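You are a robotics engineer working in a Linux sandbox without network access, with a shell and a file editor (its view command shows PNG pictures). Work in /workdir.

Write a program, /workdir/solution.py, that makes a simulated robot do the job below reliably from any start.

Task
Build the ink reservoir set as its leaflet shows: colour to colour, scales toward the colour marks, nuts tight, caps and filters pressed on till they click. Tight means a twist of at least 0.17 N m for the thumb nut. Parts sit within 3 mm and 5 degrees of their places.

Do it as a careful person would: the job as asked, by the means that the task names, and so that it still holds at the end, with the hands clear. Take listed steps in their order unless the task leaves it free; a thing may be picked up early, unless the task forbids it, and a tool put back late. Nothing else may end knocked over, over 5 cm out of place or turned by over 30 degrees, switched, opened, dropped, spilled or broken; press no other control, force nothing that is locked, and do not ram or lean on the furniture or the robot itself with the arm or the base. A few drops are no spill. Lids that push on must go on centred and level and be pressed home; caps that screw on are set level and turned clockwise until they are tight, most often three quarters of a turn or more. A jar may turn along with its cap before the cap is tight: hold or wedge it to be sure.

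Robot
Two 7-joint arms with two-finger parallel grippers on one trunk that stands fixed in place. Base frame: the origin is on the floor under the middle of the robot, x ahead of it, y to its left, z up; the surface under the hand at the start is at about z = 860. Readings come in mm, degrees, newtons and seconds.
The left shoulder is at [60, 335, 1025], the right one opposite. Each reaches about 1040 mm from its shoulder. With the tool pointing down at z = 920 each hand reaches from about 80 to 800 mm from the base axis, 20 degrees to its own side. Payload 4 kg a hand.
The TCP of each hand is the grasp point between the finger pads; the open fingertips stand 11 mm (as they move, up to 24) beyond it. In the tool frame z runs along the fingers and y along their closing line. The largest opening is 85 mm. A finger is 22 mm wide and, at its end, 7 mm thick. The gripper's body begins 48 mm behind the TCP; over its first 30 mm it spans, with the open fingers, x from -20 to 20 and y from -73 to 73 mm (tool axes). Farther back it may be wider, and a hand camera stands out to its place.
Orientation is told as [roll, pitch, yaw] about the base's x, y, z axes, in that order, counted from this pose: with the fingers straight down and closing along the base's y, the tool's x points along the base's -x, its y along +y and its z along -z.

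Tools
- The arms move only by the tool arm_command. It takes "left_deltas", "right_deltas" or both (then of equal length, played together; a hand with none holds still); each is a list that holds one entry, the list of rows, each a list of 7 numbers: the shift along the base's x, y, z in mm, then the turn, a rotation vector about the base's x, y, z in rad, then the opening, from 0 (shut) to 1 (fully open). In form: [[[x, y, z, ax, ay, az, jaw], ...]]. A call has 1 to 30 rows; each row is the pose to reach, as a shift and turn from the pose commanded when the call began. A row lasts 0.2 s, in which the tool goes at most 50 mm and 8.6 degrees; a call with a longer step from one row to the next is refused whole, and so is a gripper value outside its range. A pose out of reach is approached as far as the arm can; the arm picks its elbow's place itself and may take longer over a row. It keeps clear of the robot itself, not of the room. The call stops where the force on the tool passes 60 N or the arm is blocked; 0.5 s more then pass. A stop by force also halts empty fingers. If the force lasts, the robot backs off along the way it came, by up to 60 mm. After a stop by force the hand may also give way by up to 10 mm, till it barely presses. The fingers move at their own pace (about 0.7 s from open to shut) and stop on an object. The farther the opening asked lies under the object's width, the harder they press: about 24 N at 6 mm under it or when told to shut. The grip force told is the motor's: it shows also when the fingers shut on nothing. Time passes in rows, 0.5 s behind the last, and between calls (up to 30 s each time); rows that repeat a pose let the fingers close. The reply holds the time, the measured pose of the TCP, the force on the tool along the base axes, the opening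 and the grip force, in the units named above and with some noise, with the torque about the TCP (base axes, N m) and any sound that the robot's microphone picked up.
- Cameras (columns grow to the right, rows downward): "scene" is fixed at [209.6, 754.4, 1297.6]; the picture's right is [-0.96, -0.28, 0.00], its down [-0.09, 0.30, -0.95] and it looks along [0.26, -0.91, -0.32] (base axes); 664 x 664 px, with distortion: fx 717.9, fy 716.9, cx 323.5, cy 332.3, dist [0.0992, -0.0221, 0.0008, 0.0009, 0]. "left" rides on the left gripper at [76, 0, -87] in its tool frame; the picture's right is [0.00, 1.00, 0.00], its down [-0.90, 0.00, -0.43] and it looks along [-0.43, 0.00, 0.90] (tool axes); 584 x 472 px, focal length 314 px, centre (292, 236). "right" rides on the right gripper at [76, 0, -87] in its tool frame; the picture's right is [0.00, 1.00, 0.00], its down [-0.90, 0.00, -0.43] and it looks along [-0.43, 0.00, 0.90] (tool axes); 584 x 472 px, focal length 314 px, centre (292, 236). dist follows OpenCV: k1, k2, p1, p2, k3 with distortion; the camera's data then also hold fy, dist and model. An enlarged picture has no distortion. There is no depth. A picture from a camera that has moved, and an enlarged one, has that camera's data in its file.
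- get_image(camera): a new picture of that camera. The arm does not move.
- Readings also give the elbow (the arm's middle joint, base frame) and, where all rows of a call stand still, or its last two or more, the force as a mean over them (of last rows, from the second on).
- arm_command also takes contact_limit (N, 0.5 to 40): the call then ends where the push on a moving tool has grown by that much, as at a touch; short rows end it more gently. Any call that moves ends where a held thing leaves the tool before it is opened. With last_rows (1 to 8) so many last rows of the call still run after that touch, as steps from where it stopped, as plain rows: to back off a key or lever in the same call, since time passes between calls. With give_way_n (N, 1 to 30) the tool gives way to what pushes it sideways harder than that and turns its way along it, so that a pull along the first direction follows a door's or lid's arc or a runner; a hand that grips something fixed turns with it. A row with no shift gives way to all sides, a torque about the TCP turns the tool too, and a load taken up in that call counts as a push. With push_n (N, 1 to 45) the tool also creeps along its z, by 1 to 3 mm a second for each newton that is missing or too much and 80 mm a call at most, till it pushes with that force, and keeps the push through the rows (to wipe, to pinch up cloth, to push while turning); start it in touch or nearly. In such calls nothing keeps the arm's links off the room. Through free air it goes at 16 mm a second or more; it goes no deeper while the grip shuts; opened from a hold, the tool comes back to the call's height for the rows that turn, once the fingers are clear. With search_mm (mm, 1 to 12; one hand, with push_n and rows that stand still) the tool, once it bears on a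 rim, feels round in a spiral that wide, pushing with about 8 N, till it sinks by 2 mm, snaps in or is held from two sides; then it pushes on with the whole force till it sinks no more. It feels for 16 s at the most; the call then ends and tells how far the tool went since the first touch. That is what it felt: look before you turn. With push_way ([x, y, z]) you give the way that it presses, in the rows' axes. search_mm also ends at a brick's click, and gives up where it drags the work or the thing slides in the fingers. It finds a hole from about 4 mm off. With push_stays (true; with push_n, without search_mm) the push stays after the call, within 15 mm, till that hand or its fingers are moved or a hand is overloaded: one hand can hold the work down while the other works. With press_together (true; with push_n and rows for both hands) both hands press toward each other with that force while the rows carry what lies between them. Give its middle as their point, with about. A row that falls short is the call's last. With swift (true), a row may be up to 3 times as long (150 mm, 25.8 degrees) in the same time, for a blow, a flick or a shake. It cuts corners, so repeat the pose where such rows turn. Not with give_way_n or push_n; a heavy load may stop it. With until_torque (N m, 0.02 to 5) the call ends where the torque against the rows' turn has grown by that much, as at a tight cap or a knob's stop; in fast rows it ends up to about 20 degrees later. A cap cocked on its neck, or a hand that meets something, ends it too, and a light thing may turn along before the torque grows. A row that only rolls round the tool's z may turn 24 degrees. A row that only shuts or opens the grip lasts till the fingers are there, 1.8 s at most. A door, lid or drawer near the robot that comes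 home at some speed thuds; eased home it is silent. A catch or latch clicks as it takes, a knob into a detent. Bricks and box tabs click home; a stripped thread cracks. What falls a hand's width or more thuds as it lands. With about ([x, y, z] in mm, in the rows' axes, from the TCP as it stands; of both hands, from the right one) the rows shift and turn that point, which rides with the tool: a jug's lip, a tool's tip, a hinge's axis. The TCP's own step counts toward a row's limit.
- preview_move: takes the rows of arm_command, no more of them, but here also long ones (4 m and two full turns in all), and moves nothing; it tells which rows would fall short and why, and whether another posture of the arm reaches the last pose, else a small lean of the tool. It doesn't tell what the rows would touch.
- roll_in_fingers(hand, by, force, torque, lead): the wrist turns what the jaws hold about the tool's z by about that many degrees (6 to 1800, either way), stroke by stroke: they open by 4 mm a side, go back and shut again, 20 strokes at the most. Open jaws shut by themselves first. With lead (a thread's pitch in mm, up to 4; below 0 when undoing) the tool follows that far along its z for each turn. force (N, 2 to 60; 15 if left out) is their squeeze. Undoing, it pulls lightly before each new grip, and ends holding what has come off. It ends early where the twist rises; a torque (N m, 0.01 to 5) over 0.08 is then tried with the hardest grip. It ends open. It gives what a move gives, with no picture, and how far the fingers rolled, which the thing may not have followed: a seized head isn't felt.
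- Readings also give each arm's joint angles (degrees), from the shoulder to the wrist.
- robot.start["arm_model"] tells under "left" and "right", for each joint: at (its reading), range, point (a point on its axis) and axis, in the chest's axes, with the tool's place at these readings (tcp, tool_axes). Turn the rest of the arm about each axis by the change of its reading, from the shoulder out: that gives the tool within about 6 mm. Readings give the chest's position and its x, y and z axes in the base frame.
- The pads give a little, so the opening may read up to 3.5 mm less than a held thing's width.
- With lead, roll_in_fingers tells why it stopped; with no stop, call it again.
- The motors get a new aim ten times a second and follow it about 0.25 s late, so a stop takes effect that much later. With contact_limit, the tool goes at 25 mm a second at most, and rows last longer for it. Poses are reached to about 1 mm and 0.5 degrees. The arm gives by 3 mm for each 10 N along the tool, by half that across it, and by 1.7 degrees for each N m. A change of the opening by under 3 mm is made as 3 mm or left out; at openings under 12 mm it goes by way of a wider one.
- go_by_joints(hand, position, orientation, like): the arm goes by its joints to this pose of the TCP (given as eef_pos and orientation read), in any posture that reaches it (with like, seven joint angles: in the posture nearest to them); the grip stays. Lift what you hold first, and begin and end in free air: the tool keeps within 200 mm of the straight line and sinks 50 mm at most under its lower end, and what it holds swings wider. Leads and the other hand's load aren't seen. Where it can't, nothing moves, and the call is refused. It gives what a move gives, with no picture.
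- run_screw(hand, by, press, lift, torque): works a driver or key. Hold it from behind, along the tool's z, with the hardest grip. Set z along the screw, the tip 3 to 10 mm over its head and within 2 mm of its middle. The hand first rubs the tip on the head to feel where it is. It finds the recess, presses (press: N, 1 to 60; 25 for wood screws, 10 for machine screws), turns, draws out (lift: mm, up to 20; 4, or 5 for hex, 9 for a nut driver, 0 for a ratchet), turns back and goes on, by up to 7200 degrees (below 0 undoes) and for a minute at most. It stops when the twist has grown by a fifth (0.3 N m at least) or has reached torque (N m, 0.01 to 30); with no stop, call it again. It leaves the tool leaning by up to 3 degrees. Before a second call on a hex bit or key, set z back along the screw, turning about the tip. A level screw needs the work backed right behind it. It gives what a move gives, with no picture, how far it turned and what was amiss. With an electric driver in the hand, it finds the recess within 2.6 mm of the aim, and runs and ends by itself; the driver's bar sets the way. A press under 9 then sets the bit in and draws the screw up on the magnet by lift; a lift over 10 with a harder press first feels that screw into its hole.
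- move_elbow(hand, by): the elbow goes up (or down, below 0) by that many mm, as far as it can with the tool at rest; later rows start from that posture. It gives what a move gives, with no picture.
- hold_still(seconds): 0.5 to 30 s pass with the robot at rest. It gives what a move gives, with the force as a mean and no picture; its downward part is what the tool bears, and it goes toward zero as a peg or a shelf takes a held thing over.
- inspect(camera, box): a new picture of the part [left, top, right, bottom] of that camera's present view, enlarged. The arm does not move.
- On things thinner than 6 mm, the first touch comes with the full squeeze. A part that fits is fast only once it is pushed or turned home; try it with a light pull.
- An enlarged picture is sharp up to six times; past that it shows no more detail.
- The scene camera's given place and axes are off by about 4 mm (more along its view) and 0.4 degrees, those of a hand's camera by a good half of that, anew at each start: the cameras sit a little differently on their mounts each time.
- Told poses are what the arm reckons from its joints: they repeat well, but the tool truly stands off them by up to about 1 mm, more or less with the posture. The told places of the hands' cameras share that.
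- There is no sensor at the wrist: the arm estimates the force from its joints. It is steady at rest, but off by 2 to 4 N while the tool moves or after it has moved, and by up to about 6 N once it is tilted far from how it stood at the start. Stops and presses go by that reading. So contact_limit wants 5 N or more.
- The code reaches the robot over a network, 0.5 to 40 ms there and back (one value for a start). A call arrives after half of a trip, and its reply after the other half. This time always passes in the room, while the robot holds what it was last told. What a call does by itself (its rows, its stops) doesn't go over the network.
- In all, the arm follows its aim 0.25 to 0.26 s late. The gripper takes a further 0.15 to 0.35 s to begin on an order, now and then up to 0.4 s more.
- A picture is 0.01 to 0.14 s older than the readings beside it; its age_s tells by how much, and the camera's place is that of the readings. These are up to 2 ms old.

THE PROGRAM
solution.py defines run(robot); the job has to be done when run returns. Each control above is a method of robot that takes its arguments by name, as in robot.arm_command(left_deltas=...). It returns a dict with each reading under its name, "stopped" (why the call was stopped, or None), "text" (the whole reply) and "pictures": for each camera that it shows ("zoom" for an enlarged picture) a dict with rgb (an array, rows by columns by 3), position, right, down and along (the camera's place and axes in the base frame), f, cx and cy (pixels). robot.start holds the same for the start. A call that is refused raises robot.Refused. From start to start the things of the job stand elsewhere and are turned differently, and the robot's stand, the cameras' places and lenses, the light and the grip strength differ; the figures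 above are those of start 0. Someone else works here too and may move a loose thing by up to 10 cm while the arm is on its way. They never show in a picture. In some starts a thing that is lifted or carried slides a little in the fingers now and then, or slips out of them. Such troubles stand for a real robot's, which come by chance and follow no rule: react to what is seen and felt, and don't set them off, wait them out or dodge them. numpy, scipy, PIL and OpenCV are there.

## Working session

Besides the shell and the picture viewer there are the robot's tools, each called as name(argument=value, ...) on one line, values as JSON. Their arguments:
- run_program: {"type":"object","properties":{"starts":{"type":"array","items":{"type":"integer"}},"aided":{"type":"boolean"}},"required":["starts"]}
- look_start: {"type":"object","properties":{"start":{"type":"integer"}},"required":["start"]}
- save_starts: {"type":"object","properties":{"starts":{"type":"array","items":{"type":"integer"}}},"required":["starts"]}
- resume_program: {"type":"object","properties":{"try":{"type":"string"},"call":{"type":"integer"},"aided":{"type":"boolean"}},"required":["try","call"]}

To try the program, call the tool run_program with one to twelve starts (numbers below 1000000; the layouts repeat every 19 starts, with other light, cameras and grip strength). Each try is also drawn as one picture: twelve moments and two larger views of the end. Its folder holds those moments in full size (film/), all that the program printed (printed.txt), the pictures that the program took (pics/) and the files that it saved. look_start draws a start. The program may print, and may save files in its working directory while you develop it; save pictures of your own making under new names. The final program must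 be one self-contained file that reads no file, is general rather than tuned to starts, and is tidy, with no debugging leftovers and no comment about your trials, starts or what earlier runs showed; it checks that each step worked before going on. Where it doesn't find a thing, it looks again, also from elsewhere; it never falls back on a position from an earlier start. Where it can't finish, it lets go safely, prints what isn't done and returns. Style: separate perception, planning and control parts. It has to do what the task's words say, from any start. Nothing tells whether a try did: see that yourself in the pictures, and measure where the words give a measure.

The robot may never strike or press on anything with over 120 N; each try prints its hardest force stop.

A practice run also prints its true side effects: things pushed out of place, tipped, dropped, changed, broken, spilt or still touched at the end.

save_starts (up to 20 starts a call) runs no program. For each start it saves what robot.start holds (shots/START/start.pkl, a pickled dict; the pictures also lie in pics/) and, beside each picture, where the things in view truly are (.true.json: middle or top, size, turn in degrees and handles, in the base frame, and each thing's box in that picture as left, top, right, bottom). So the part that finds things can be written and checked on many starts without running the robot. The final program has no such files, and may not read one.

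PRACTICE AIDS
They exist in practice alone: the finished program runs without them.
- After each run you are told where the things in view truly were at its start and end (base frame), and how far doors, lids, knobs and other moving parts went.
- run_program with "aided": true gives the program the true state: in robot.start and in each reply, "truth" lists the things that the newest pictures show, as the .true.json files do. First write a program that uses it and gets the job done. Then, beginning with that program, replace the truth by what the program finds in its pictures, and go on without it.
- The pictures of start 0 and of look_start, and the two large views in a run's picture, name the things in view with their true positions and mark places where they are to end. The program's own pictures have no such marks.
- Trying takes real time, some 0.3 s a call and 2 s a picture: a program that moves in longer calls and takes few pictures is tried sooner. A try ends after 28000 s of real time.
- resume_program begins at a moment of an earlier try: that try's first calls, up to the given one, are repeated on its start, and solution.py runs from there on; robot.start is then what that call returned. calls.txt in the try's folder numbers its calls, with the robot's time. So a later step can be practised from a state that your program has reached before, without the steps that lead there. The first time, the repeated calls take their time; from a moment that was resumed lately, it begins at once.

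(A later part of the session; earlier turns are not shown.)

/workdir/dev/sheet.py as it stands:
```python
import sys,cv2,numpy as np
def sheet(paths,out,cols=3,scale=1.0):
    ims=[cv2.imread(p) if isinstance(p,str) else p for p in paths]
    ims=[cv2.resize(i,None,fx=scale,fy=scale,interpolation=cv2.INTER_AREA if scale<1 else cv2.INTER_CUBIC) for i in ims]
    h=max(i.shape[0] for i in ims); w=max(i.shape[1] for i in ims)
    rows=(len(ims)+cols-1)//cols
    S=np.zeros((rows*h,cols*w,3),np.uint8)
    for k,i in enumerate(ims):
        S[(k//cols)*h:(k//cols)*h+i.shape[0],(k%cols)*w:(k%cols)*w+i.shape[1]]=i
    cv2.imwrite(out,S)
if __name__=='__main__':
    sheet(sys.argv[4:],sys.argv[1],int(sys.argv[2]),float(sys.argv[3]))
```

```bash
cd /workdir && cat src/40_planning.py
```

```text
# ======================================================================================
# Planning: reach, clearance, routes and grips
# ======================================================================================

SIDES = {"left": 1, "right": -1}
SHOULDERS = {side: np.array([60.0, 335 * sign, 1025]) for side, sign in SIDES.items()}
DOWN = np.diag([-1.0, 1, -1, 1])
UPPER_ARM, FOREARM, WRIST_TO_TOOL = 421.0, 314.0, 310.0
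FAR = 60.0


def tool_pose(place, yaw, tilt=0.0, roll=0.0):
    """Fingers down, turned by `yaw`; a positive tilt leans them toward the camera's side."""
    return frame(place, yaw, roll, tilt) @ DOWN


Posture = namedtuple("Posture", "spare yaw")


def posture(side, pose):
    """How much reach the arm has to spare at this pose, and the tool's yaw as the wrist winds it."""
    sign, along = SIDES[side], pose[:3, 2]
    wrist = pose[:3, 3] - WRIST_TO_TOOL * along
    stretch = wrist - SHOULDERS[side]
    length = np.linalg.norm(stretch)
    way = stretch / length
    ahead = min((length ** 2 + UPPER_ARM ** 2 - FOREARM ** 2) / (2 * length), UPPER_ARM)
    elbow = ahead * way + np.sqrt(UPPER_ARM ** 2 - ahead ** 2) * unit(UP - way * way[2])
    forearm = stretch - elbow
    bend = angle_between(forearm, along)
    hinge = np.cross(forearm, along)
    wound = np.degrees(np.arctan2(-hinge @ pose[:3, 0], hinge @ pose[:3, 1])) % 360
    spare = min(727 - length, length - 280, wrist[0] - 200, elbow[:2] @ unit(stretch[:2]) - 25,
                2 * min(bend - 14, 112 - bend, wound - 12, 348 - wound))
    expected = heading(stretch) + wound - (0 if sign > 0 else 360)
    return Posture(spare, expected + wrapped(heading(pose[:3, 1]) - 90 - expected))


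def coordinates(side, pose):
    """A pose as place, yaw, tilt and roll, in which straight lines are routes that the wrist can follow."""
    _, roll, tilt = Rotation.from_matrix((pose @ DOWN)[:3, :3]).as_euler("ZXY", degrees=True)
    return np.array([*pose[:3, 3], posture(side, pose).yaw, tilt, roll])


def pose_at(point):
    return tool_pose(point[:3], *point[3:])


Cloud = namedtuple("Cloud", "points centre radius padding")


def cloud(shape, spacing, padding=0.0):
    points = np.unique(shape.skin(spacing, ends=True)[0].round(2), axis=0)
    centre = (points.min(0) + points.max(0)) / 2
    return Cloud(points, centre, np.linalg.norm(points - centre, axis=1).max(), padding)


@lru_cache(None)
def hand_clouds(opening):
    fingers = finger_shape(opening)
    return (cloud(fingers[[0, 1]], 3.5), cloud(fingers[[4, 5]], 3.5), cloud(fingers[[2, 3, 6, 7]], 8, 2),
            cloud(wrist_shape()[[0, 1, 3, 4, 5, 6]], 12, 5), cloud(wrist_shape()[[2]], 25, 12))


def clearance(clouds, pose, obstacles, enough=FAR):
    least = enough
    for points, centre, radius, padding in clouds:
        close = obstacles.near(moved(pose, centre), radius + padding + least)
        if len(close.half):
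            least = min(least, close.distance(moved(pose, points)).min() - padding)
    return least


class Router:
    """Finds ways for one hand, with what it holds, from a start. Both ends are left and reached along straight exits."""

    def __init__(self, side, start, clouds, scenery):
        self.side, self.clouds, self.scenery = side, clouds, scenery
        self.start = coordinates(side, start)
        self.least_spare = min(posture(side, start).spare - 1, -4)

    def _free(self, start, end, obstacles, margin):
        way = end - start
        turn = np.abs(way[3:]).sum()
        for share in np.linspace(0.05, 1, int(np.linalg.norm(way[:3]) / 40 + turn / 10) + 2):
            if posture(self.side, pose_at(start + way * share)).spare < self.least_spare:
                return False
        sweep = np.linalg.norm(way[:3]) + 130 * np.radians(turn) + 1e-6
        share = 0.0
        while True:
            room = clearance(self.clouds, pose_at(start + way * min(share, 1)), obstacles)
            if room < margin or share >= 1:
                return room >= margin
            share += max(room - margin, 4) / sweep

    def _exits(self, point, obstacles, margin):
        """Points from which the hand may travel: straight above this one, or else on a slant from it."""
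        start, things, found = pose_at(point), self.scenery.things, []
        least = min(clearance(self.clouds, start, things, 2) - 1.5, 0.3)
        inward = unit((SHOULDERS[self.side] - point[:3]) * [1, 1, 0])
        for way in (UP, -start[:3, 2], unit(inward + 2 * UP), unit(UP - inward / 2), unit(inward + UP / 2)):
            for length in range(0, 200, 8):
                pose = shifted(start, way * length)
                if length and (posture(self.side, pose).spare < self.least_spare
                               or clearance(self.clouds, pose, things, 1) < least):
                    break
                if (not found or length - found[-1] > 30) and clearance(self.clouds, pose, obstacles) >= margin + 1:
                    found.append(length)
            if found:
                break
        return [point + np.r_[way * length, 0, 0, 0] for length in found[:4]]

    def _byways(self, first, last, obstacles, margin):
        """Free points scattered about the straight way between these two."""
        random = np.random.default_rng(0)
        for share in random.choice([0, 0, 0.3, 0.5, 0.7, 1, 1], 200):
            offset = random.normal(0, (120, 120, 70, 0, 12, 0)) * random.uniform(0.2, 1)
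            point = first + (last - first) * share + np.r_[offset[:2], abs(offset[2]), offset[3:]]
            point[4:] *= random.choice([1, 1, 0.5, 0])
            pose = pose_at(point)
            if posture(self.side, pose).spare > 2 and clearance(self.clouds, pose, obstacles, margin + 4) > margin + 3:
                yield point

    def _chain(self, goal, firsts, lasts, byways, obstacles, margin):
        """The shortest free chain of points to the goal, or None. Its links are tested only as they are needed."""
        points = np.array([self.start, goal, *firsts, *lasts, *byways])
        lengths = 30 + np.linalg.norm((points[:, None] - points) * [1, 1, 1, 0.3, 2, 2], axis=-1)
        tested = np.zeros(lengths.shape, bool)
        tested[0, 2:][:len(firsts)] = tested[2 + len(firsts):, 1][:len(lasts)] = True
        lengths[:2][~tested[:2]] = lengths[:, :2][~tested[:, :2]] = np.inf
        for _ in range(150):
            before, path = dijkstra(lengths, indices=0, return_predecessors=True)[1], [1]
            while path[0] > 0:
                path.insert(0, before[path[0]])
            if path[0] < 0:
                break
            for a, b in zip(path, path[1:]):
                if not (tested[a, b] or self._free(points[a], points[b], obstacles, margin)):
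                    lengths[a, b] = np.inf
                    break
                tested[a, b] = True
            else:
                return points[path]
        return None

    def route(self, goal, stay_high=False):
        """The waypoints to the goal, or None."""
        goal = coordinates(self.side, goal)
        levels = [(self.scenery.blanket, 12)] if stay_high else []
        for blanket, margin in levels + [(self.scenery.low_blanket, 14), (self.scenery.low_blanket, 5)]:
            obstacles = self.scenery.things + self.scenery.ground + blanket
            firsts, lasts = self._exits(self.start, obstacles, margin), self._exits(goal, obstacles, margin)
            for count in (0, 50) if firsts and lasts else ():
                byways = islice(self._byways(firsts[0], lasts[0], obstacles, margin), count)
                path = self._chain(goal, firsts, lasts, byways, obstacles, margin)
                if path is not None:
                    return [end for begin, end in zip(path, path[1:]) if np.abs(end - begin).max() > 0.5] or [goal]
        return None


def viewpoints(side, point, scenery, yaws=None, distance=260.0, avoid=()):
    """Tool poses from which the hand's camera sees the point, best first; `avoid` lists eyes used before."""
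    obstacles = scenery.things + scenery.blanket
    yaws = SIDES[side] * np.arange(-15, 300, 30) if yaws is None else yaws
    options = []
    for yaw, tilt, (right, down), farther in product(
            yaws, (-20, -10, 0, 12, 25, 38), ((0, -0.25), (-0.4, -0.25), (0.4, -0.25), (0, -0.5), (0, 0.05)), (0, 50)):
        pose = tool_pose((0, 0, 0), yaw, tilt)
        camera = pose @ CAMERA_MOUNT
        ray = camera[:3, :3] @ unit(np.array([right, down, 1]))
        eye = point - ray * (distance + farther)
        pose = shifted(pose, eye - camera[:3, 3])
        if posture(side, pose).spare > 15:
            repeated = sum(max(45 - angle_between(eye - point, used - point), 0) for used in avoid)
            cost = abs(angle_between(-ray, UP) - 20) + 25 * np.hypot(right, down + 0.25) + farther / 6 + repeated
            options.append((cost + 0.1 * abs(tilt), pose, eye))
    for _, pose, eye in sorted(options, key=lambda option: option[0]):
        if (clearance(hand_clouds(85), pose, obstacles, 15) >= 14
                and not scenery.things.hides((point + 22 * unit(eye - point))[None], eye)[0]):
            yield pose


class Grip(namedtuple("Grip", "side held width slack", defaults=(0.0,))):
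    """A hold on a part: its pose in the tool's frame, its width, and how much of the usual margins is given up."""

    @property
    def coming(self):
        """The opening with which the fingers come to the part."""
        return int(self.width + (11 if self.width > 30 else 9) - 2 * self.slack)

    @property
    def leaving(self):
        return int(self.width + 8 - 1.6 * self.slack)


Transfer = namedtuple("Transfer", "cost grip pick place")


def hover_height(kind):
    return kind.entry + 9


def stance_cost(side, pose, widths, rise, scenery, slack=0.0):
    """What it costs to stand at this pose with these openings and to rise from it; None if it can't be."""
    spare = min(posture(side, shifted(pose, UP * lift)).spare for lift in (0, rise))
    if spare < 3 - 3 * slack:
        return None
    narrow, wide = hand_clouds(int(min(widths))), hand_clouds(int(max(widths)))
    if clearance(narrow, pose, scenery.ground, 3) < 1.7 - slack:
        return None
    room = 7.0
    for clouds, lift in [(wide, 0), (narrow, 0)] + [(wide, lift) for lift in np.arange(8, rise + 8, 8)]:
        room = clearance(clouds, shifted(pose, UP * lift), scenery.things, room)
        if room < 1.2 - slack:
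            return None
    return 12 * max(1 / (room + slack) - 1 / 7, 0) + 0.08 * max(25 - spare, 0)


def view_cost(pose, target, things):
    """A charge on poses from which the camera sees little of the surroundings of `target`."""
    eye = moved(pose, CAMERA_MOUNT[:3, 3])
    points = target + _circle(8, 0) * 8
    return 3 * things.hides(points + 3 * unit(eye - points), eye).mean()


def grip_styles(part):
    """The ways to take the part as (cost, tilt against its axis, shift along the pad, cover), best first."""
    kind, leaning = part.kind, lean(part.pose)
    if leaning < 40:
        tilts = {0: 0.2, 10: 0, 18: 1, -10: 1.2, 26: 2.5, -18: 2.8, 35: 5, 45: 8, 55: 11, 64: 14}
    else:
        costs = {135: 0, 125: 1, 145: 1, 180: 6} if leaning > 135 else {45: 0, 35: 1, 55: 1, 90: 6}
        tilts = {sign * tilt: cost for tilt, cost in costs.items() for sign in (-1, 1)}
    shifts = (0,) if kind is RESERVOIR else (0, -3, 3, -6, 6)
    return sorted((cost + 0.1 * shift ** 2 + 12 * (1 - cover / kind.covers[0]) ** 1.5, tilt, shift, cover)
                  for (tilt, cost), shift, cover in product(tilts.items(), shifts, kind.covers))


def grip_spins(part):
    """The turns about the part's axis at which the fingers may close on it, with its width there."""
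    kind = part.kind
    if not kind.round:
        return [(spin, width) for spin, width in zip((0, 90, 180, 270), kind.size[1::-1] * 2) if width < 70]
    if 40 <= lean(part.pose) <= 135:
        level = heading(part.pose[2, :3])
        return [(level, kind.size[0]), (level + 180, kind.size[0])]
    return [(spin - heading(part.pose[:3, 0]), kind.size[0]) for spin in range(0, 360, 15)]


def grip_frame(kind, spin, tilt, shift, cover, width):
    """The tool's pose in the part's frame."""
    crossing = kind.band[1] - cover if abs(tilt) < 90 else kind.band[0] + cover
    beyond = 0.28 * min(kind.size[:2]) if abs(tilt) == 90 else 0
    return tool_pose(UP * crossing, spin, tilt) @ frame((-shift, 0, beyond - fingertip(width)))


def best_place(part, grip, places, scenery, slack=0.0):
    """The cheapest (cost, tool pose) among the places for a part held so, or None."""
    rise, options = hover_height(part.kind), []
    for extra, pose in places(grip):
        cost = stance_cost(grip.side, pose, (grip.width, grip.leaving), rise, scenery, grip.slack + slack)
        if cost is not None:
            target = moved(pose @ grip.held, UP * part.kind.entry)
            options.append((cost + extra + view_cost(shifted(pose, UP * rise), target, scenery.things), pose))
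    return min(options, key=lambda option: option[0], default=None)


def pick_rise(part, pick, width):
    """How far above its grip the hand stands when the fingertips are well over the part."""
    lowest = min(moved(pick, [x, 0, fingertip(width)])[2] for x in (-11, 11))
    top = np.concatenate(part.shape.at(part.pose).corners())[:, 2].max()
    return top + 10 - lowest


def pick_cost(part, grip, pick, scenery, slack=0.0):
    if angle_between(pick[:3, 2], -UP) > 66 or abs(pick[2, 1]) > 0.4:
        return None
    rise = pick_rise(part, pick, grip.width)
    cost = stance_cost(grip.side, pick, (grip.width, grip.coming), rise, scenery, grip.slack + slack)
    if cost is None:
        return None
    top = moved(part.pose, UP * part.kind.size[2])
    return cost + view_cost(shifted(pick, UP * rise), top, scenery.things)


def picks(part, side, style, scenery, slack=0.0):
    """The ways for this hand to take the part in this style, as (cost, grip, tool pose)."""
    for spin, width in grip_spins(part):
        taken = grip_frame(part.kind, spin, *style, width)
        grip = Grip(side, inverse(frame(yaw=-spin * part.kind.round) @ taken), width, slack)
        cost = pick_cost(part, grip, part.pose @ taken, scenery)
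        if cost is not None:
            yield cost, grip, part.pose @ taken


def is_handy(part, scenery):
    """Whether there is an easy grip on the part."""
    return any(style_cost + cost < 9 for style_cost, *style in grip_styles(part) if style_cost < 5
               for side in SIDES for cost, _, _ in picks(part, side, style, scenery))


def transfers(part, places, scenery, preferred_side, slack):
    """Ways to take the part and set it at one of the places, cheapest first.

    `places(grip)` gives (extra cost, tool pose) for a part held so.
    """
    waiting = []
    for style_cost, *style in grip_styles(part):
        waiting.sort(key=lambda transfer: transfer.cost)
        while waiting and waiting[0].cost <= style_cost + 1.5:
            yield waiting.pop(0)
        for side in SIDES:
            found, place = [], None
            for cost, grip, pick in picks(part, side, style, scenery, slack):
                if place is None or not part.kind.round:
                    place = best_place(part, grip, places, scenery)
                if place:
                    winding = abs(posture(side, pick).yaw - posture(side, place[1]).yaw)
                    cost += style_cost + place[0] + winding / 300 + 0.5 * (side != preferred_side)
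                    found.append(Transfer(cost, grip, pick, place[1]))
                elif part.kind.round:
                    break
            waiting += sorted(found, key=lambda transfer: transfer.cost)[:3]
    yield from sorted(waiting, key=lambda transfer: transfer.cost)


def displacement(kind, before, after):
    """The motion from one pose of a part to another, leaving out any turn of it that makes no difference."""
    if kind.round or kind.reversible:
        turns = np.arange(0, 360, 1 if kind.round else 180)
        local = before[:3, :3].T @ after[:3, :3]
        best = -np.degrees(np.arctan2(local[1, 0] - local[0, 1], local[0, 0] + local[1, 1]))
        after = after @ frame(yaw=turns[np.argmin(np.abs(wrapped(turns - best)))])
    return after @ inverse(before)


def difference(kind, before, after):
    """How far any point of a part lies from where it lay."""
    corners = moved(before, np.array(list(product((-0.5, 0.5), (-0.5, 0.5), (0, 1)))) * kind.size)
    return np.linalg.norm(moved(displacement(kind, before, after), corners) - corners, axis=1).max()


def seat_places(kind, seat):
    """The tool poses that put a held part on its seat."""
    spins = range(0, 360, 15) if kind.round else (0, 180) if kind.reversible else (0,)
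    return lambda grip: [(0.0, seat @ frame(yaw=spin) @ inverse(grip.held)) for spin in spins]


def can_be_righted(pose):
    """Whether some arm could take a part that lies so at the slant needed to turn it up."""
    way = heading(pose[:3, 2]) if lean(pose) < 135 else 90
    grips = [tool_pose(pose[:3, 3] + 40 * UP, way + back, tilt) for back, tilt in ((0, -45), (180, 45))]
    return any(posture(side, grip).spare > 15 for side in SIDES for grip in grips)


def resting_places(part, spots, scenery):
    """The tool poses that set a held part down at one of the spots, as near to upright as the grip allows."""
    def places(grip):
        closing = grip.held[1, :3]
        for quarters in (0, 1, -1, 2):
            turned = nudge(np.r_[0, 0, 0, 90 * quarters * np.round(closing)])
            if angle_between((turned @ inverse(grip.held))[:3, 2], -UP) < 68:
                break
        corners = np.concatenate(part.shape.at(turned).corners())
        foot = np.r_[corners[:, :2].mean(0), corners[:, 2].min()]
        for (rank, spot), spin in product(enumerate(spots), range(0, 360, 30)):
            resting = spot @ frame(yaw=spin) @ frame(-foot) @ turned
            pose = resting @ inverse(grip.held)
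            gap = max(1.8 - clearance(hand_clouds(int(grip.width)), pose, scenery.ground, 2), 0)
            roomy = scenery.things.distance(moved(resting, part.shape.skin(10, ends=True)[0])).min() > 12
            if gap < 12 and roomy and (not quarters or can_be_righted(resting)):
                unturned = abs(wrapped(spin)) / 45 if part.kind is BAR else 0
                yield 0.5 * rank + gap + unturned, shifted(pose, UP * gap)
    return places


def pressing_grips(kind):
    """Grips of no width, which put the shut fingertips on the middle of a part's top."""
    for side, tilt in product(SIDES, (0, 10, -10, 20, -20)):
        on_top = tool_pose(UP * kind.size[2], 0, tilt) @ frame((-11 * np.sign(tilt), 0, -fingertip(0)))
        yield abs(tilt) / 3, Grip(side, inverse(on_top), 0)


class Stroke(namedtuple("Stroke", "side held spin arc")):
    """A way to turn a nut: the grip, the turn that it starts at and the arc that it covers."""

    def start(self, nut):
        return frame(nut.pose[:3, 3], self.spin) @ inverse(self.held)


def screw_strokes(home, scenery, preferred_side):
    """The strokes for a nut that ends at this pose, best first."""
    width, options = NUT.size[0], []
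    for side, (tilt, cost) in product(SIDES, {0: 0, 10: 2, -10: 2.5, 18: 4, -18: 4.5, 25: 7}.items()):
        held = inverse(grip_frame(NUT, 0, tilt, 0, 11 - 11 * np.tan(np.radians(abs(tilt))), width))
        run = []
        for spin in range(-345, 360, 15):
            pose = frame(home[:3, 3], spin) @ inverse(held)
            arm = posture(side, pose)
            fits = (abs(arm.yaw - spin) < 90 and arm.spare > 10
                    and stance_cost(side, pose, (width, STROKE_OPENING), THREAD + 16, scenery) is not None)
            run = (run + [(spin, arm.spare)])[-12:] if fits else []
            if len(run) > 3:
                arc = run[-1][0] - run[0][0]
                cramped = 0.05 * max(40 - min(spare for _, spare in run), 0)
                options.append((cost + 300 / arc + cramped + 0.3 * (side != preferred_side), Stroke(side, held, spin, arc)))
    return [stroke for _, stroke in sorted(options, key=lambda option: option[0])]
```

```bash
cd /workdir && cat dev/lg.sh; grep -n "thud" runs/035_start49/log.txt | head; n=$(grep -n "thud" runs/035_start49/log.txt | head -1 | cut -d: -f1); sed -n "$((n-45)),$((n+30))p" runs/035_start49/log.txt | cut -c1-210
```

```text
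#!/bin/bash
# lg.sh run [from [to]] : condensed log
f=/workdir/runs/$(printf %03d ${1%.*})_start${1#*.}/log.txt
awk -v a=${2:-0} -v b=${3:-99999} '($1>=a && $1<=b) || $1 !~ /^[0-9]+$/' $f | grep -Ev "(identify|check|fit_held|see_seated) .*->" --color=never > /tmp/_a; 
awk -v a=${2:-0} -v b=${3:-99999} '($1>=a && $1<=b) || $1 !~ /^[0-9]+$/' $f | awk '!/(identify|check|fit_held|see_seated|align|calibrate) / || /BAD|S0\.[0-4]|False None/' | sed -E 's/^ *([0-9]+) +[0-9]+ +/\1 /; s/held\[[^]]*\]\^//; s/\.0([],^ ])/\1/g; s/, /,/g' | cut -c1-170
294: 828 1267    TXT heard: thud
 732 1164    fit_held blue filler cap -> S0.68 [-3.7, -0.0, 27.6]^0.1  w20.8 #181 
 733 1164    align blue filler cap blue -> [-0.4, -0.5, 0.0]^0.0  
 737 1168    lower 969.5 10 -> 1.6 at[583.5, -25.4, 971.1]^0.2 w20.8 F4.5 T0.06 
 738 1171      TXT heard: snap
 738 1171    push 17 2 -> None at[583.4, -25.3, 969.6]^0.7 w20.8 F16.5 T-0.06 
 743 1175    see_seated blue filler cap -> S0.76 [587.3, -24.9, 942.6]^0.1  #183 
 743 1175  > advance filler cap [pink,yellow]
 743 1175    plan pink filler cap -> T4.2 right held[-0.9, 0.0, 29.2]^10.0 pick[582, -218, 895, -135, 10, 0] place[582, -76, 972, -180, 10, 0]  
 749 1184    check pink filler cap -> True [584.1, -215.0, 866.0]^0.0 n3  #184 
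 752 1188    lower 894.9 10 -> 0.0 at[581.0, -218.2, 894.9]^9.7 w29.7 F1.1 T0.12 
 755 1190    fit_held pink filler cap -> S0.87 [-0.8, 0.1, 29.2]^10.0  w20.8 #186 
 757 1192    fit_held pink filler cap -> S0.85 [-0.6, -0.2, 28.1]^10.0  w20.8 #187 
 759 1194    fit_held pink filler cap -> S0.73 [-0.5, -0.2, 27.8]^10.0  w20.8 #188 
 761 1195    fit_held pink filler cap -> S0.72 [-0.5, 0.1, 27.5]^10.0  w20.8 #189 
 762 1195    align pink filler cap pink -> [-0.1, 0.1, 0.0]^0.0  
 764 1198    lower 969.3 10 -> 2.9 at[582.0, -75.1, 972.2]^10.1 w20.8 F6.3 T0.15 
 765 1200      TXT heard: snap
 765 1200    push 17 2 -> None at[582.1, -75.3, 971.2]^10.5 w20.8 F15.4 T0.07 
 770 1204    see_seated pink filler cap -> S0.82 [586.6, -74.6, 942.7]^0.1  #191 
 770 1204  > advance filler cap [yellow]
 770 1204    plan yellow filler cap -> T4.4 right held[3.0, 0.0, 27.8]^0.0 pick[400, -265, 888, -180, 0, 0] place[584, -125, 971, -180, 0, 0]  
 776 1211    check yellow filler cap -> True [402.8, -265.2, 860.0]^0.0 n3  #192 
 778 1211    check blue vent filter -> True [399.9, -340.0, 860.0]^0.0 n2  #194 
 782 1216    lower 887.8 10 -> -0.2 at[399.5, -265.4, 887.6]^0.3 w29.7 F1.1 T0.03 
 785 1218    fit_held yellow filler cap -> S0.84 [3.2, -0.1, 27.8]^0.0  w20.8 #195 
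 787 1220    fit_held yellow filler cap -> S0.77 [3.2, -0.0, 27.8]^0.0  w20.8 #196 
 789 1222    fit_held yellow filler cap -> S0.72 [3.2, -0.2, 27.7]^0.0  w20.8 #197 
 791 1223    fit_held yellow filler cap -> S0.70 [3.2, -0.0, 28.3]^0.0  w20.8 #198 
 792 1223    align yellow filler cap yellow -> [0.0, -0.1, 0.0]^0.0  
 796 1228    lower 971.2 10 -> 0.7 at[583.8, -125.7, 971.9]^0.2 w20.8 F3.1 T0.22 
 797 1230      TXT heard: snap
 797 1230    push 17 2 -> None at[583.5, -125.3, 970.7]^0.5 w20.8 F16.4 T0.09 
 802 1234    see_seated yellow filler cap -> S0.84 [587.0, -125.3, 943.3]^0.0  #200 
 802 1234  > advance vent filter
 802 1234    plan black vent filter -> T0.3 right held[-1.4, 0.0, 32.2]^10.0 pick[451, -282, 898, -90, 10, 0] place[622, 21, 984, -89, 10, 0]  
 808 1242    check black vent filter -> True [450.2, -278.3, 866.0]^0.0 n3  #201 
 812 1246    lower 897.9 10 -> -0.3 at[449.5, -282.6, 897.6]^10.0 w25.9 F1.7 T0.06 
 815 1249    fit_held black vent filter -> S0.64 [-2.4, -0.4, 32.0]^10.0  w18.1 #203 
 817 1250    fit_held black vent filter -> S0.65 [-2.5, -0.8, 32.3]^10.0  w18.1 #204 
 819 1254    fit_held black vent filter -> S0.58 [-3.0, -0.4, 34.9]^10.0  w17.6 #205 
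 821 1258    fit_held black vent filter -> S0.51 [-3.1, -0.5, 35.5]^10.0  w17.6 #206 
 823 1259    fit_held black vent filter -> S0.50 [-3.1, -0.1, 35.7]^10.0  w17.6 #207 
 824 1259    align black vent filter black -> [0.4, 0.0, 0.0]^0.0  
 826 1263    lower 987.0 10 -> 1.9 at[619.4, 26.1, 988.8]^10.2 w17.6 F2.7 T0.05 
 827 1265    push 17 2 -> None at[620.2, 25.8, 988.4]^10.1 w17.6 F16.5 T0.11 
 828 1267    TXT heard: thud
 832 1269    see_seated black vent filter -> S0.30 [625.1, 26.0, 951.7]^0.0  #209 
 836 1274    see_seated black vent filter -> S0.18 [620.6, 25.4, 951.7]^0.0  #210 
 839 1278    see_seated black vent filter -> S0.32 [621.4, 27.1, 951.7]^0.0  #211 
 843 1285    check black vent filter -> True [627.0, 69.4, 878.3]^78.9 n1  #212 
 843 1285  PRINT Trying again: the black vent filter is not on its seat.
 843 1285  > advance vent filter
 843 1285    > free black vent filter
 843 1285      > set_aside black vent filter
 843 1285        plan black vent filter -> None  
 849 1300      check black vent filter -> False None n0  #213 (3.5s)
 851 1300      identify [686.6, -191.5, 866.9] -> None  #215 
 852 1300      identify [684.8, -114.2, 866.9] -> None  #216 
 853 1300      identify [681.4, -24.9, 866.9] -> None  #217 
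 854 1300      identify [654.1, -13.0, 872.9] -> None black vent filter [663.4, -19.8, 875.4]^84.2  #218 
 854 1300  PRINT Trying again: there is no way to take the black vent filter.
 854 1300  > advance vent filter
 854 1300    plan blue vent filter -> T0.8 right held[-1.4, -0.0, 32.2]^10.0 pick[396, -340, 892, -180, 10, 0] place[619, -26, 983, -180, 10, 0]  
 860 1318    check blue vent filter -> True [400.3, -339.3, 860.0]^0.0 n3  #219 
 865 1324    lower 891.9 10 -> -0.5 at[395.5, -339.0, 891.4]^9.8 w27.3 F1.0 T0.16 
 868 1326    fit_held blue vent filter -> S0.86 [-0.5, 0.0, 32.3]^10.0  w18.1 #221 
 870 1327    fit_held blue vent filter -> S0.80 [-0.5, 0.0, 32.1]^10.0  w18.1 #222 
 872 1332    fit_held blue vent filter -> S0.71 [-0.7, 0.0, 33.0]^10.0  w18.1 #223 
 874 1333    fit_held blue vent filter -> S0.77 [-0.5, -0.0, 32.0]^10.0  w18.1 #224 
 875 1333    align blue vent filter blue -> [-0.1, 0.9, 0.0]^0.0  
 877 1335    lower 982.6 10 -> 3.0 at[618.9, -25.2, 985.6]^9.9 w18.1 F6.5 T0.08 
 878 1352    push 17 -> None at[619.5, -23.7, 985.4]^10.2 w18.1 F9.6 T-0.08 (18.8s)
 879 1355    push 17 2 -> None at[620.3, -23.8, 985.0]^10.6 w18.1 F16.9 T-0.03 
 884 1359    see_seated blue vent filter -> S0.79 [623.1, -24.2, 951.7]^0.1  #226 
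 884 1359    > press blue vent filter
 891 1372      lower 991.7 8 -> 5.4 at[623.1, -24.0, 997.1]^0.6 w0.0 F8.8 T0.06 
```

```bash
cd /workdir && cat dev/hook.py dev/lib.py dev/v.py
```

```text
import pickle,time,traceback,functools,builtins,os
LOG=open('log.txt','w'); T0=time.time(); NOW=[0.,0]; TRUTH={}; RECS=[]; STACK=[]; STATE={}; JOINTS=[]
def log(*a): builtins.print('%4d %4.0f'%(NOW[1],NOW[0]),'  '*len(STACK),*a,file=LOG,flush=True)
def print(*a):
    log('PRINT',*a)
    if not str(a[0]).startswith('Trying'): builtins.print(*a)
def fmt(v):
    if isinstance(v,Sighting): return 'S%.2f %s'%(v.score,fmt(v.pose))
    if isinstance(v,Fit): return 'F%.2f %s'%(v.support,fmt(v.pose))
    if isinstance(v,Transfer): return 'T%.1f %s held%s pick%s place%s'%(v.cost,v.grip.side,fmt(v.grip.held),coordinates(v.grip.side,v.pick).round().astype(int).tolist(),coordinates(v.grip.side,v.place).round().astype(int).tolist())
    if isinstance(v,np.ndarray) and v.shape==(4,4): return '%s^%.1f'%(v[:3,3].round(1).tolist(),min(lean(v),180-lean(v)))
    if isinstance(v,np.ndarray): return str(v.round(1).tolist())
    if isinstance(v,(float,np.floating)): return '%.1f'%v
    if isinstance(v,str): return v[:50]
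    if isinstance(v,Kind): return v.name
    if isinstance(v,(Part,str,int,bool,np.bool_)) or v is None: return str(v)
    if isinstance(v,(list,tuple)) and len(v)<4 and not hasattr(v,'_fields'): return '['+','.join(map(fmt,v))+']'
    return '.'
class Spy:
    def __init__(s,r): s.r=r; s.start=r.start; s.Refused=r.Refused
    def __getattr__(s,n):
        f=getattr(s.r,n)
        def g(**k):
            reply=f(**k); NOW[1]+=1; NOW[0]=reply.get('time_s',NOW[0]); STATE['reply']=reply
            if reply.get('truth'): STATE['truth']=reply['truth']
            for sd in SIDES:
                if sd+'_joint angles' in reply and sd+'_deltas' in k:
                    j=reply[sd+'_joint angles']; JOINTS.append((NOW[1],sd,j,reply[sd+'_eef_pos'],reply[sd+'_orientation']))
            for l in reply['text'].splitlines():
                if l.startswith('heard') or 'short' in l or 'reach' in l: log('TXT',l[:160])
            if reply.get('stopped') and 'changed by as much' not in reply['stopped']: log('STOP',reply['stopped'].split('; the comm')[0][:140])
            return reply
        return g
def terr(part,pose=None):
    pose=part.pose if pose is None else pose
    ts=[t for t in STATE.get('truth',[]) if t['name']==str(part)]
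    if pose is None or not ts: return ''
    c=np.concatenate(part.shape.at(pose).corners()); m=(c.min(0)+c.max(0))/2
    t=min(ts,key=lambda t:np.linalg.norm(m-t['centre'])); e=m-t['centre']
    return 'err%s tilt%s%s'%(e.round(1).tolist(),t['tilt'],' BAD' if np.abs(e).max()>3.2 else '')
def wrap(owner,name,enter=False,after=None):
    f=getattr(owner,name) if owner else globals()[name]
    def g(*a,**k):
        t=time.time(); args=' '.join(x for x in map(fmt,a[:2] if name in('fit_held','identify') else a) if x!='.')
        if enter: log('>',name,args)
        STACK.append(name)
        try: r=f(*a,**k)
        finally: STACK.pop()
        extra=after(a,r) if after else ''
        if not enter: log(name,args,'->',fmt(r),extra,'(%.1fs)'%(time.time()-t) if time.time()-t>3 else '')
        return r
    setattr(owner,name,g) if owner else globals().__setitem__(name,g)
for n in 'advance put_down set_aside free survey seek comb_carrier tighten press'.split(): wrap(Builder,n,True)
wrap(Builder,'plan'); wrap(Builder,'align'); wrap(Builder,'calibrate')
wrap(Builder,'check',after=lambda a,r:'%s n%d %s #%d'%(fmt(a[1].pose),len(a[1].views),terr(a[1]),len(RECS)-1))
wrap(Builder,'identify',after=lambda a,r:' '.join('%s %s %s'%(p,fmt(p.pose),terr(p)) for p in a[2] if p.pose is not None)+' #%d'%(len(RECS)-1))
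wrap(None,'fit_held',after=lambda a,r:'%s w%.1f #%d'%(terr(a[1],a[2]@r.pose),STATE['B'].arm.width,len(RECS)-1))
wrap(None,'see_seated',after=lambda a,r:'%s #%d'%(terr(a[1],r.pose),len(RECS)-1))
wrap(Builder,'turn',after=lambda a,r:'%s arc%d at%s'%(a[2].side,a[2].arc,fmt(a[0].arm.pose)))
for n in 'lower push'.split(): wrap(Arm,n,after=lambda a,r:'at%s w%.1f F%s T%s'%(fmt(a[0].pose),a[0].width,STATE['reply'][a[0].side+'_wrist_force'][2],STATE['reply'][a[0].side+'_ft_torque'][2]))
_pic=Arm.picture
def pic(self,*a):
    v=_pic(self,*a); B=STATE['B']
    im=cv2.imencode('.jpg',np.clip(v.image/self.gains,0,255).round().astype(np.uint8)[:,:,::-1],[cv2.IMWRITE_JPEG_QUALITY,96,cv2.IMWRITE_JPEG_SAMPLING_FACTOR,cv2.IMWRITE_JPEG_SAMPLING_FACTOR_444])[1]
    RECS.append(dict(side=self.side,args=a,jpg=im,gains=self.gains,camera=v.camera,focal=v.focal,centre=v.centre,tool=self.pose,width=self.width,stack=list(STACK),truth=STATE.get('truth'),call=NOW[1],
        carrier=B.world.carrier,tray=B.world.tray,bays=B.world.bays,parts=[(p.pose,p.grip and tuple(p.grip),p.slot,p.fast) for p in B.world.parts])); return v
Arm.picture=pic
_init=Builder.__init__
def init(self,robot): STATE['B']=self; _init(self,robot)
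Builder.__init__=init
SNAPS={}
_recover=Builder.recover
def recover(self):
    W=self.world
    SNAPS[NOW[1]]=pickle.dumps(dict(carrier=W.carrier,tray=W.tray,bays=W.bays,parts=[(p.pose,p.grip and tuple(p.grip),p.slot,p.fast) for p in W.parts],
        arms={s:(a.opening,a.mount,a.bias,a.gains) for s,a in self.arms.items()},side=self.arm.side))
    _recover(self)
Builder.recover=recover
def restore(self):
    d=pickle.loads(RESUME); W=self.world=World(d['carrier']); W.tray=d['tray']; W.bays=d['bays']
    for p,(pose,grip,slot,fast) in zip(W.parts,d['parts']): p.pose,p.grip,p.slot,p.fast=pose,grip and Grip(*grip),slot,fast
    for s,a in self.arms.items(): a.opening,a.mount,a.bias,a.gains=d['arms'][s]; a._read(a.robot.start); a.stalled=False
    self.arm=self.arms[d['side']]
if 'RESUME' in globals(): Builder.get_to_know=restore
_run=run
def run(robot):
    try: _run(Spy(robot))
    except Exception: log(traceback.format_exc()); builtins.print('CRASH',traceback.format_exc()[-600:])
    log('END real %.0f s'%(time.time()-T0))
    pickle.dump(JOINTS,open('joints.pkl','wb'))
    log('JOINTS',[(sd,np.array([j[2] for j in JOINTS if j[1]==sd]+[[0]*7]).min(0).round().tolist(),np.array([j[2] for j in JOINTS if j[1]==sd]+[[0]*7]).max(0).round().tolist()) for sd in SIDES])
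    pickle.dump(RECS,open('log.pkl','wb')); pickle.dump(SNAPS,open('snaps.pkl','wb'))
import glob,pickle,sys,numpy as np,cv2
sys.path.insert(0,'/workdir/dev')
from sheet import sheet
def load(upto='99'):
    src=''.join(open(f).read()+'\n' for f in sorted(glob.glob('/workdir/src/*.py')) if f.split('/')[-1][:2]<=upto)
    open('/tmp/sol_mod.py','w').write(src); sys.path.insert(0,'/tmp'); import sol_mod; return sol_mod
def mkview(S,p,mount=np.eye(4),hand=None):
    cam=np.eye(4); cam[:3,:3]=S.Rotation.from_matrix(np.stack([p['right'],p['down'],p['along']],1)).as_matrix(); cam[:3,3]=p['position']
    return S.View(cv2.GaussianBlur(p['rgb'].astype(np.float32),(0,0),0.7),cam@mount,p['f'],(p['cx']-.5,p['cy']-.5),hand or S.NOTHING)
def draw(S,view,shape,others=None,im=None,col=(0,255,0),spacing=1.):
    if im is None: im=np.clip(view.image[:,:,::-1],0,255).astype(np.uint8).copy()
    _,px,_=view.among(others or S.NOTHING).outline(shape,spacing)
    for u in px: cv2.circle(im,tuple(np.round(u*16).astype(int)),12,col,-1,cv2.LINE_AA,4)
    return im
def recview(S,r):
    tool=r['tool']
    return S.View(r['image'].astype(np.float32)*r['gains'],r['camera'],r['focal'],r['centre'],S.finger_shape(int(round(max(r['width'],0)))).at(tool))
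def show(L,idx,cols=4,scale=.5,out='/tmp/a.png'):
    ims=[]
    for i in idx:
        im=L[i]['image'][:,:,::-1].copy(); cv2.putText(im,str(i),(5,40),0,1.3,(0,255,0),3); ims.append(im)
    sheet(ims,out,cols,scale)
def rundir(run):
    a=str(run).split('.')+['0']; return '/workdir/runs/%03d_start%s'%(int(a[0]),a[1])
def recs(run):
    L=pickle.load(open(rundir(run)+'/log.pkl','rb'))
    class R(dict):
        def __missing__(s,k):
            s['image']=cv2.imdecode(s['jpg'],1)[:,:,::-1].copy(); return s['image']
    return [R(r) for r in L]
def recworld(S,r):
    W=S.World(r['carrier']); W.tray=r['tray']; W.bays=r['bays']
    for p,(pose,grip,slot,fast) in zip(W.parts,r['parts']): p.pose,p.grip,p.slot,p.fast=pose,grip and S.Grip(*grip),slot,fast
    return W
def mkbuilder(S,W):
    class A: pass
    B=S.Builder.__new__(S.Builder); B.world=W; B.arms={}; B.attempts=S.Counter(); B.last_seen={}
    for s in S.SIDES:
        a=A(); a.side=s; a.pose=S.tool_pose((360,470*S.SIDES[s],1100),100*S.SIDES[s]); B.arms[s]=a; B.arm=a
    return B
# v.py run cols scale [o] idx...   (o: overlay the world model)
import sys; sys.path.insert(0,'/workdir/dev')
from lib import *
L=recs(sys.argv[1]); a=sys.argv[4:]; over='o' in a; ims=[]
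if over: S=load('40')
for i in [int(x) for x in a if x!='o']:
    r=L[i]; im=r['image'][:,:,::-1].copy()
    if over:
        W=recworld(S,r); v=recview(S,r); sh=W.things()
        for p in W.parts:
            if p.grip: sh=sh+p.shape.at(r['tool']@p.grip.held)
        draw(S,v,sh,im=im,spacing=2.)
    cv2.putText(im,str(i),(5,40),0,1.3,(0,255,255),3); ims.append(im)
sheet(ims,'/tmp/a.png',int(sys.argv[2]),float(sys.argv[3]))
```

```bash
cd /workdir && python dev/v.py 35.49 4 0.62 203 204 205 206 207 208 209 212 && cp /tmp/a.png /tmp/b.png && python dev/v.py 35.49 4 0.62 o 203 204 205 206 207 208 209 218
```

```text
(no output)
```

View /tmp/b.png

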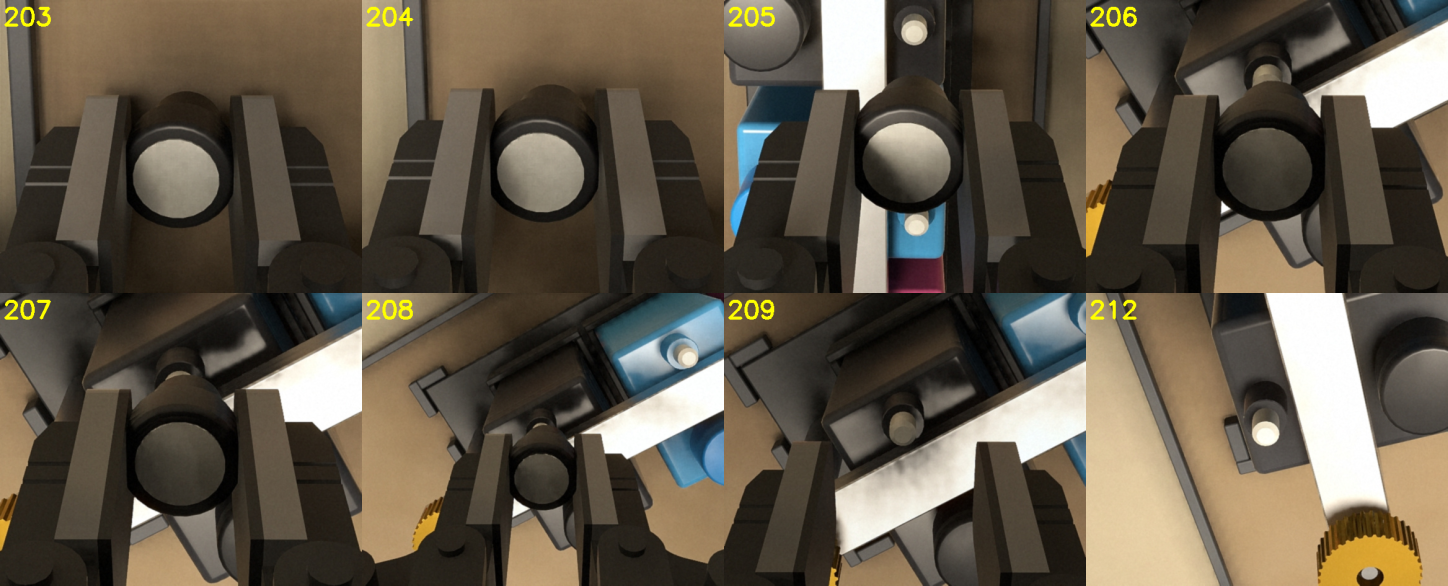

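View /tmp/a.png

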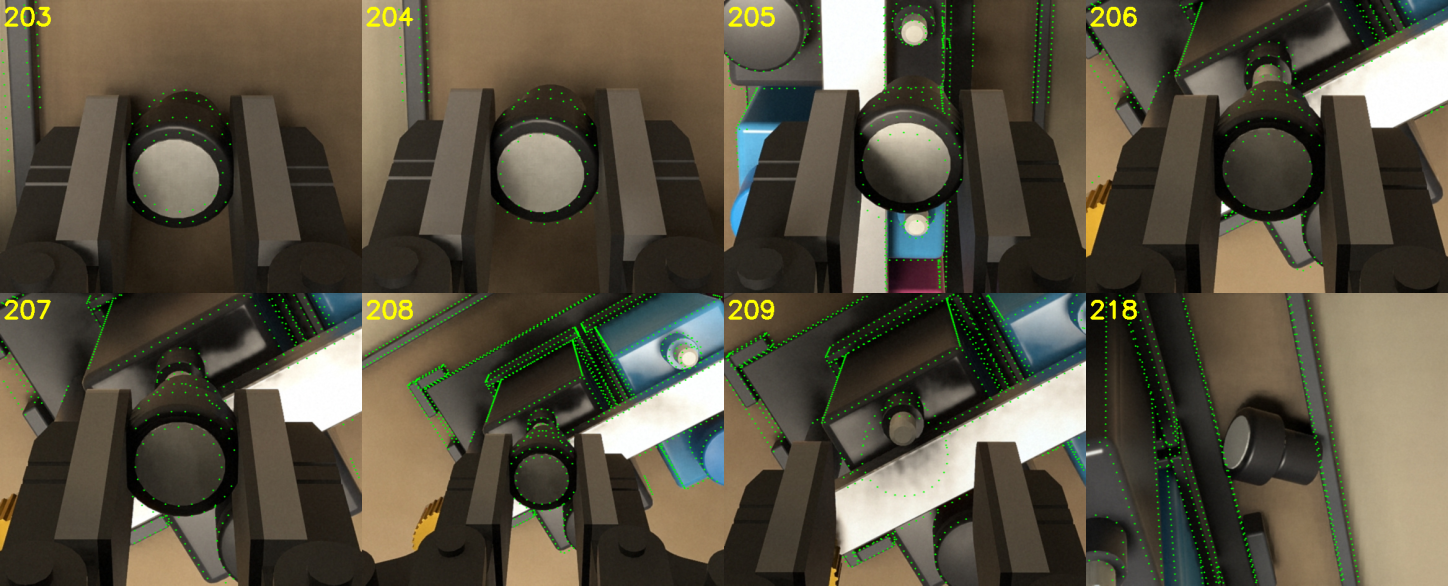

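```bash
cd /workdir && grep -n "pink filler cap" runs/035_start42/log.txt | grep -v identify | cut -c1-200 | sed -n 1,12p; echo ...; grep -n -B12 -A3 "did not get" runs/035_start42/log.txt | cut -c1-220 | head -70
```

```text
30:  76   98    check pink filler cap -> True [699.9, -177.0, 860.0]^0.0 n2  #42 
240: 693 1119    check pink filler cap -> True [699.9, -177.4, 860.0]^0.0 n3  #168 
252: 717 1144    plan pink filler cap -> T5.6 right held[-3.0, -0.0, 27.8]^0.0 pick[697, -176, 888, -30, 0, 0] place[584, -75, 970, 0, 0, 0]  
253: 723 1155    check pink filler cap -> False None n0  #175 
268: 754 1189    > seek pink filler cap
274: 810 1285      > comb_carrier pink filler cap [699.9, -177.4, 867.0] 0.6
281: 877 1412      > comb_carrier pink filler cap [699.9, -177.4, 867.0] 0.5
282: 886 1427    > free pink filler cap
283: 886 1427      > set_aside pink filler cap
284: 886 1427        plan pink filler cap -> None  
285: 890 1440      check pink filler cap -> True [648.2, -103.7, 878.2]^79.3 n1  #230 
286: 891 1440  PRINT Trying again: there is no way to take the pink filler cap.
...
363-1442 2552    > seek pink filler cap
364-1470 2610      identify [516.6, -471.6, 866.8] -> None  #401 
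365-1491 2643      identify [489.6, -481.2, 866.8] -> None  #406 
366-1492 2643      identify [487.6, -456.4, 866.8] -> None  #407 
367-1496 2647      identify [518.5, -456.0, 866.8] -> None  #409 
368-1497 2647      identify [520.7, -433.4, 866.8] -> None  #410 
369-1520 2697      > comb_carrier pink filler cap [587.0, -49.5, 953.2] 0.6
370-1527 2715    > free pink filler cap
371-1527 2715      > set_aside pink filler cap
372-1527 2715        plan pink filler cap -> T16.2 right held[-0.3, -0.0, 30.0]^45.0 pick[587, -59, 977, -90, 35, 0] place[355, 19, 887, -270, -45, 0]  
373-1532 2728        check pink filler cap -> True [589.9, -43.2, 954.2]^88.4 n1  #419 
374-1537 2736        lower 976.2 10 -> 0.4 at[590.4, -63.0, 976.6]^43.7 w25.3 F3.4 T-0.84 
375:1541 2740  PRINT Trying again: the fingers did not get the pink filler cap right.
376-1541 2740  > advance filler cap [pink]
377-1541 2740    > seek pink filler cap
378-1567 2789      identify [517.7, -471.4, 866.8] -> None  #427 
--
392-1688 3049      identify [626.4, -45.5, 896.8] -> None  #466 
393-1688 3049  PRINT Trying again: there is no way to take the pink filler cap.
394-1688 3049  > advance filler cap [pink]
395-1688 3049    > seek pink filler cap
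396-1710 3087      identify [507.6, -479.6, 866.8] -> None  #473 
397-1711 3087      identify [509.1, -454.2, 866.8] -> None  #474 
398-1728 3120      > comb_carrier pink filler cap [583.3, -52.3, 953.6] 0.6
399-1735 3138    > free pink filler cap
400-1735 3138      > set_aside pink filler cap
401-1735 3138        plan pink filler cap -> T16.5 right held[-0.3, -0.0, 30.0]^45.0 pick[590, -59, 977, -90, 34, 0] place[344, 59, 887, -60, -45, 0]  (3.7s)
402-1740 3154        check pink filler cap -> True [590.1, -43.4, 954.2]^88.3 n1  #482 
403-1745 3162        lower 976.2 10 -> 0.6 at[590.0, -62.8, 976.8]^43.5 w24.8 F2.6 T-0.56 
404:1749 3167  PRINT Trying again: the fingers did not get the pink filler cap right.
405-1749 3167  > advance filler cap [pink]
406-1749 3167    > seek pink filler cap
407-1761 3186      identify [634.5, -73.9, 892.8] -> None  #486 
--
465-2225 4167    check pink filler cap -> False None n0  #625 
466-2226 4167  > advance filler cap [pink]
467-2226 4167    > seek pink filler cap
468-2253 4222      identify [572.9, -485.1, 866.8] -> None  #633 
469-2254 4222      identify [509.4, -486.0, 866.8] -> None  #634 
470-2255 4222      identify [510.4, -451.6, 866.8] -> None  #635 
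471-2278 4271      > comb_carrier pink filler cap [763.4, -62.9, 876.6] 0.6
472-2285 4289    > free pink filler cap
473-2285 4289      > set_aside pink filler cap
474-2285 4289        plan pink filler cap -> T16.9 right held[-1.4, -0.0, 28.9]^45.0 pick[590, -58, 977, -89, 35, 0] place[344, 59, 887, -60, -45, 0]  (4.7s)
475-2290 4307        check pink filler cap -> True [590.1, -43.1, 954.2]^88.6 n1  #643 
476-2294 4314        lower 976.1 10 -> 0.4 at[590.5, -61.7, 976.5]^43.5 w25.3 F2.1 T-0.43 
477:2298 4318  PRINT Trying again: the fingers did not get the pink filler cap right.
478-2298 4318  > advance filler cap [pink]
479-2298 4318    > seek pink filler cap
480-2326 4370      identify [517.4, -474.2, 866.8] -> None  #651 
```

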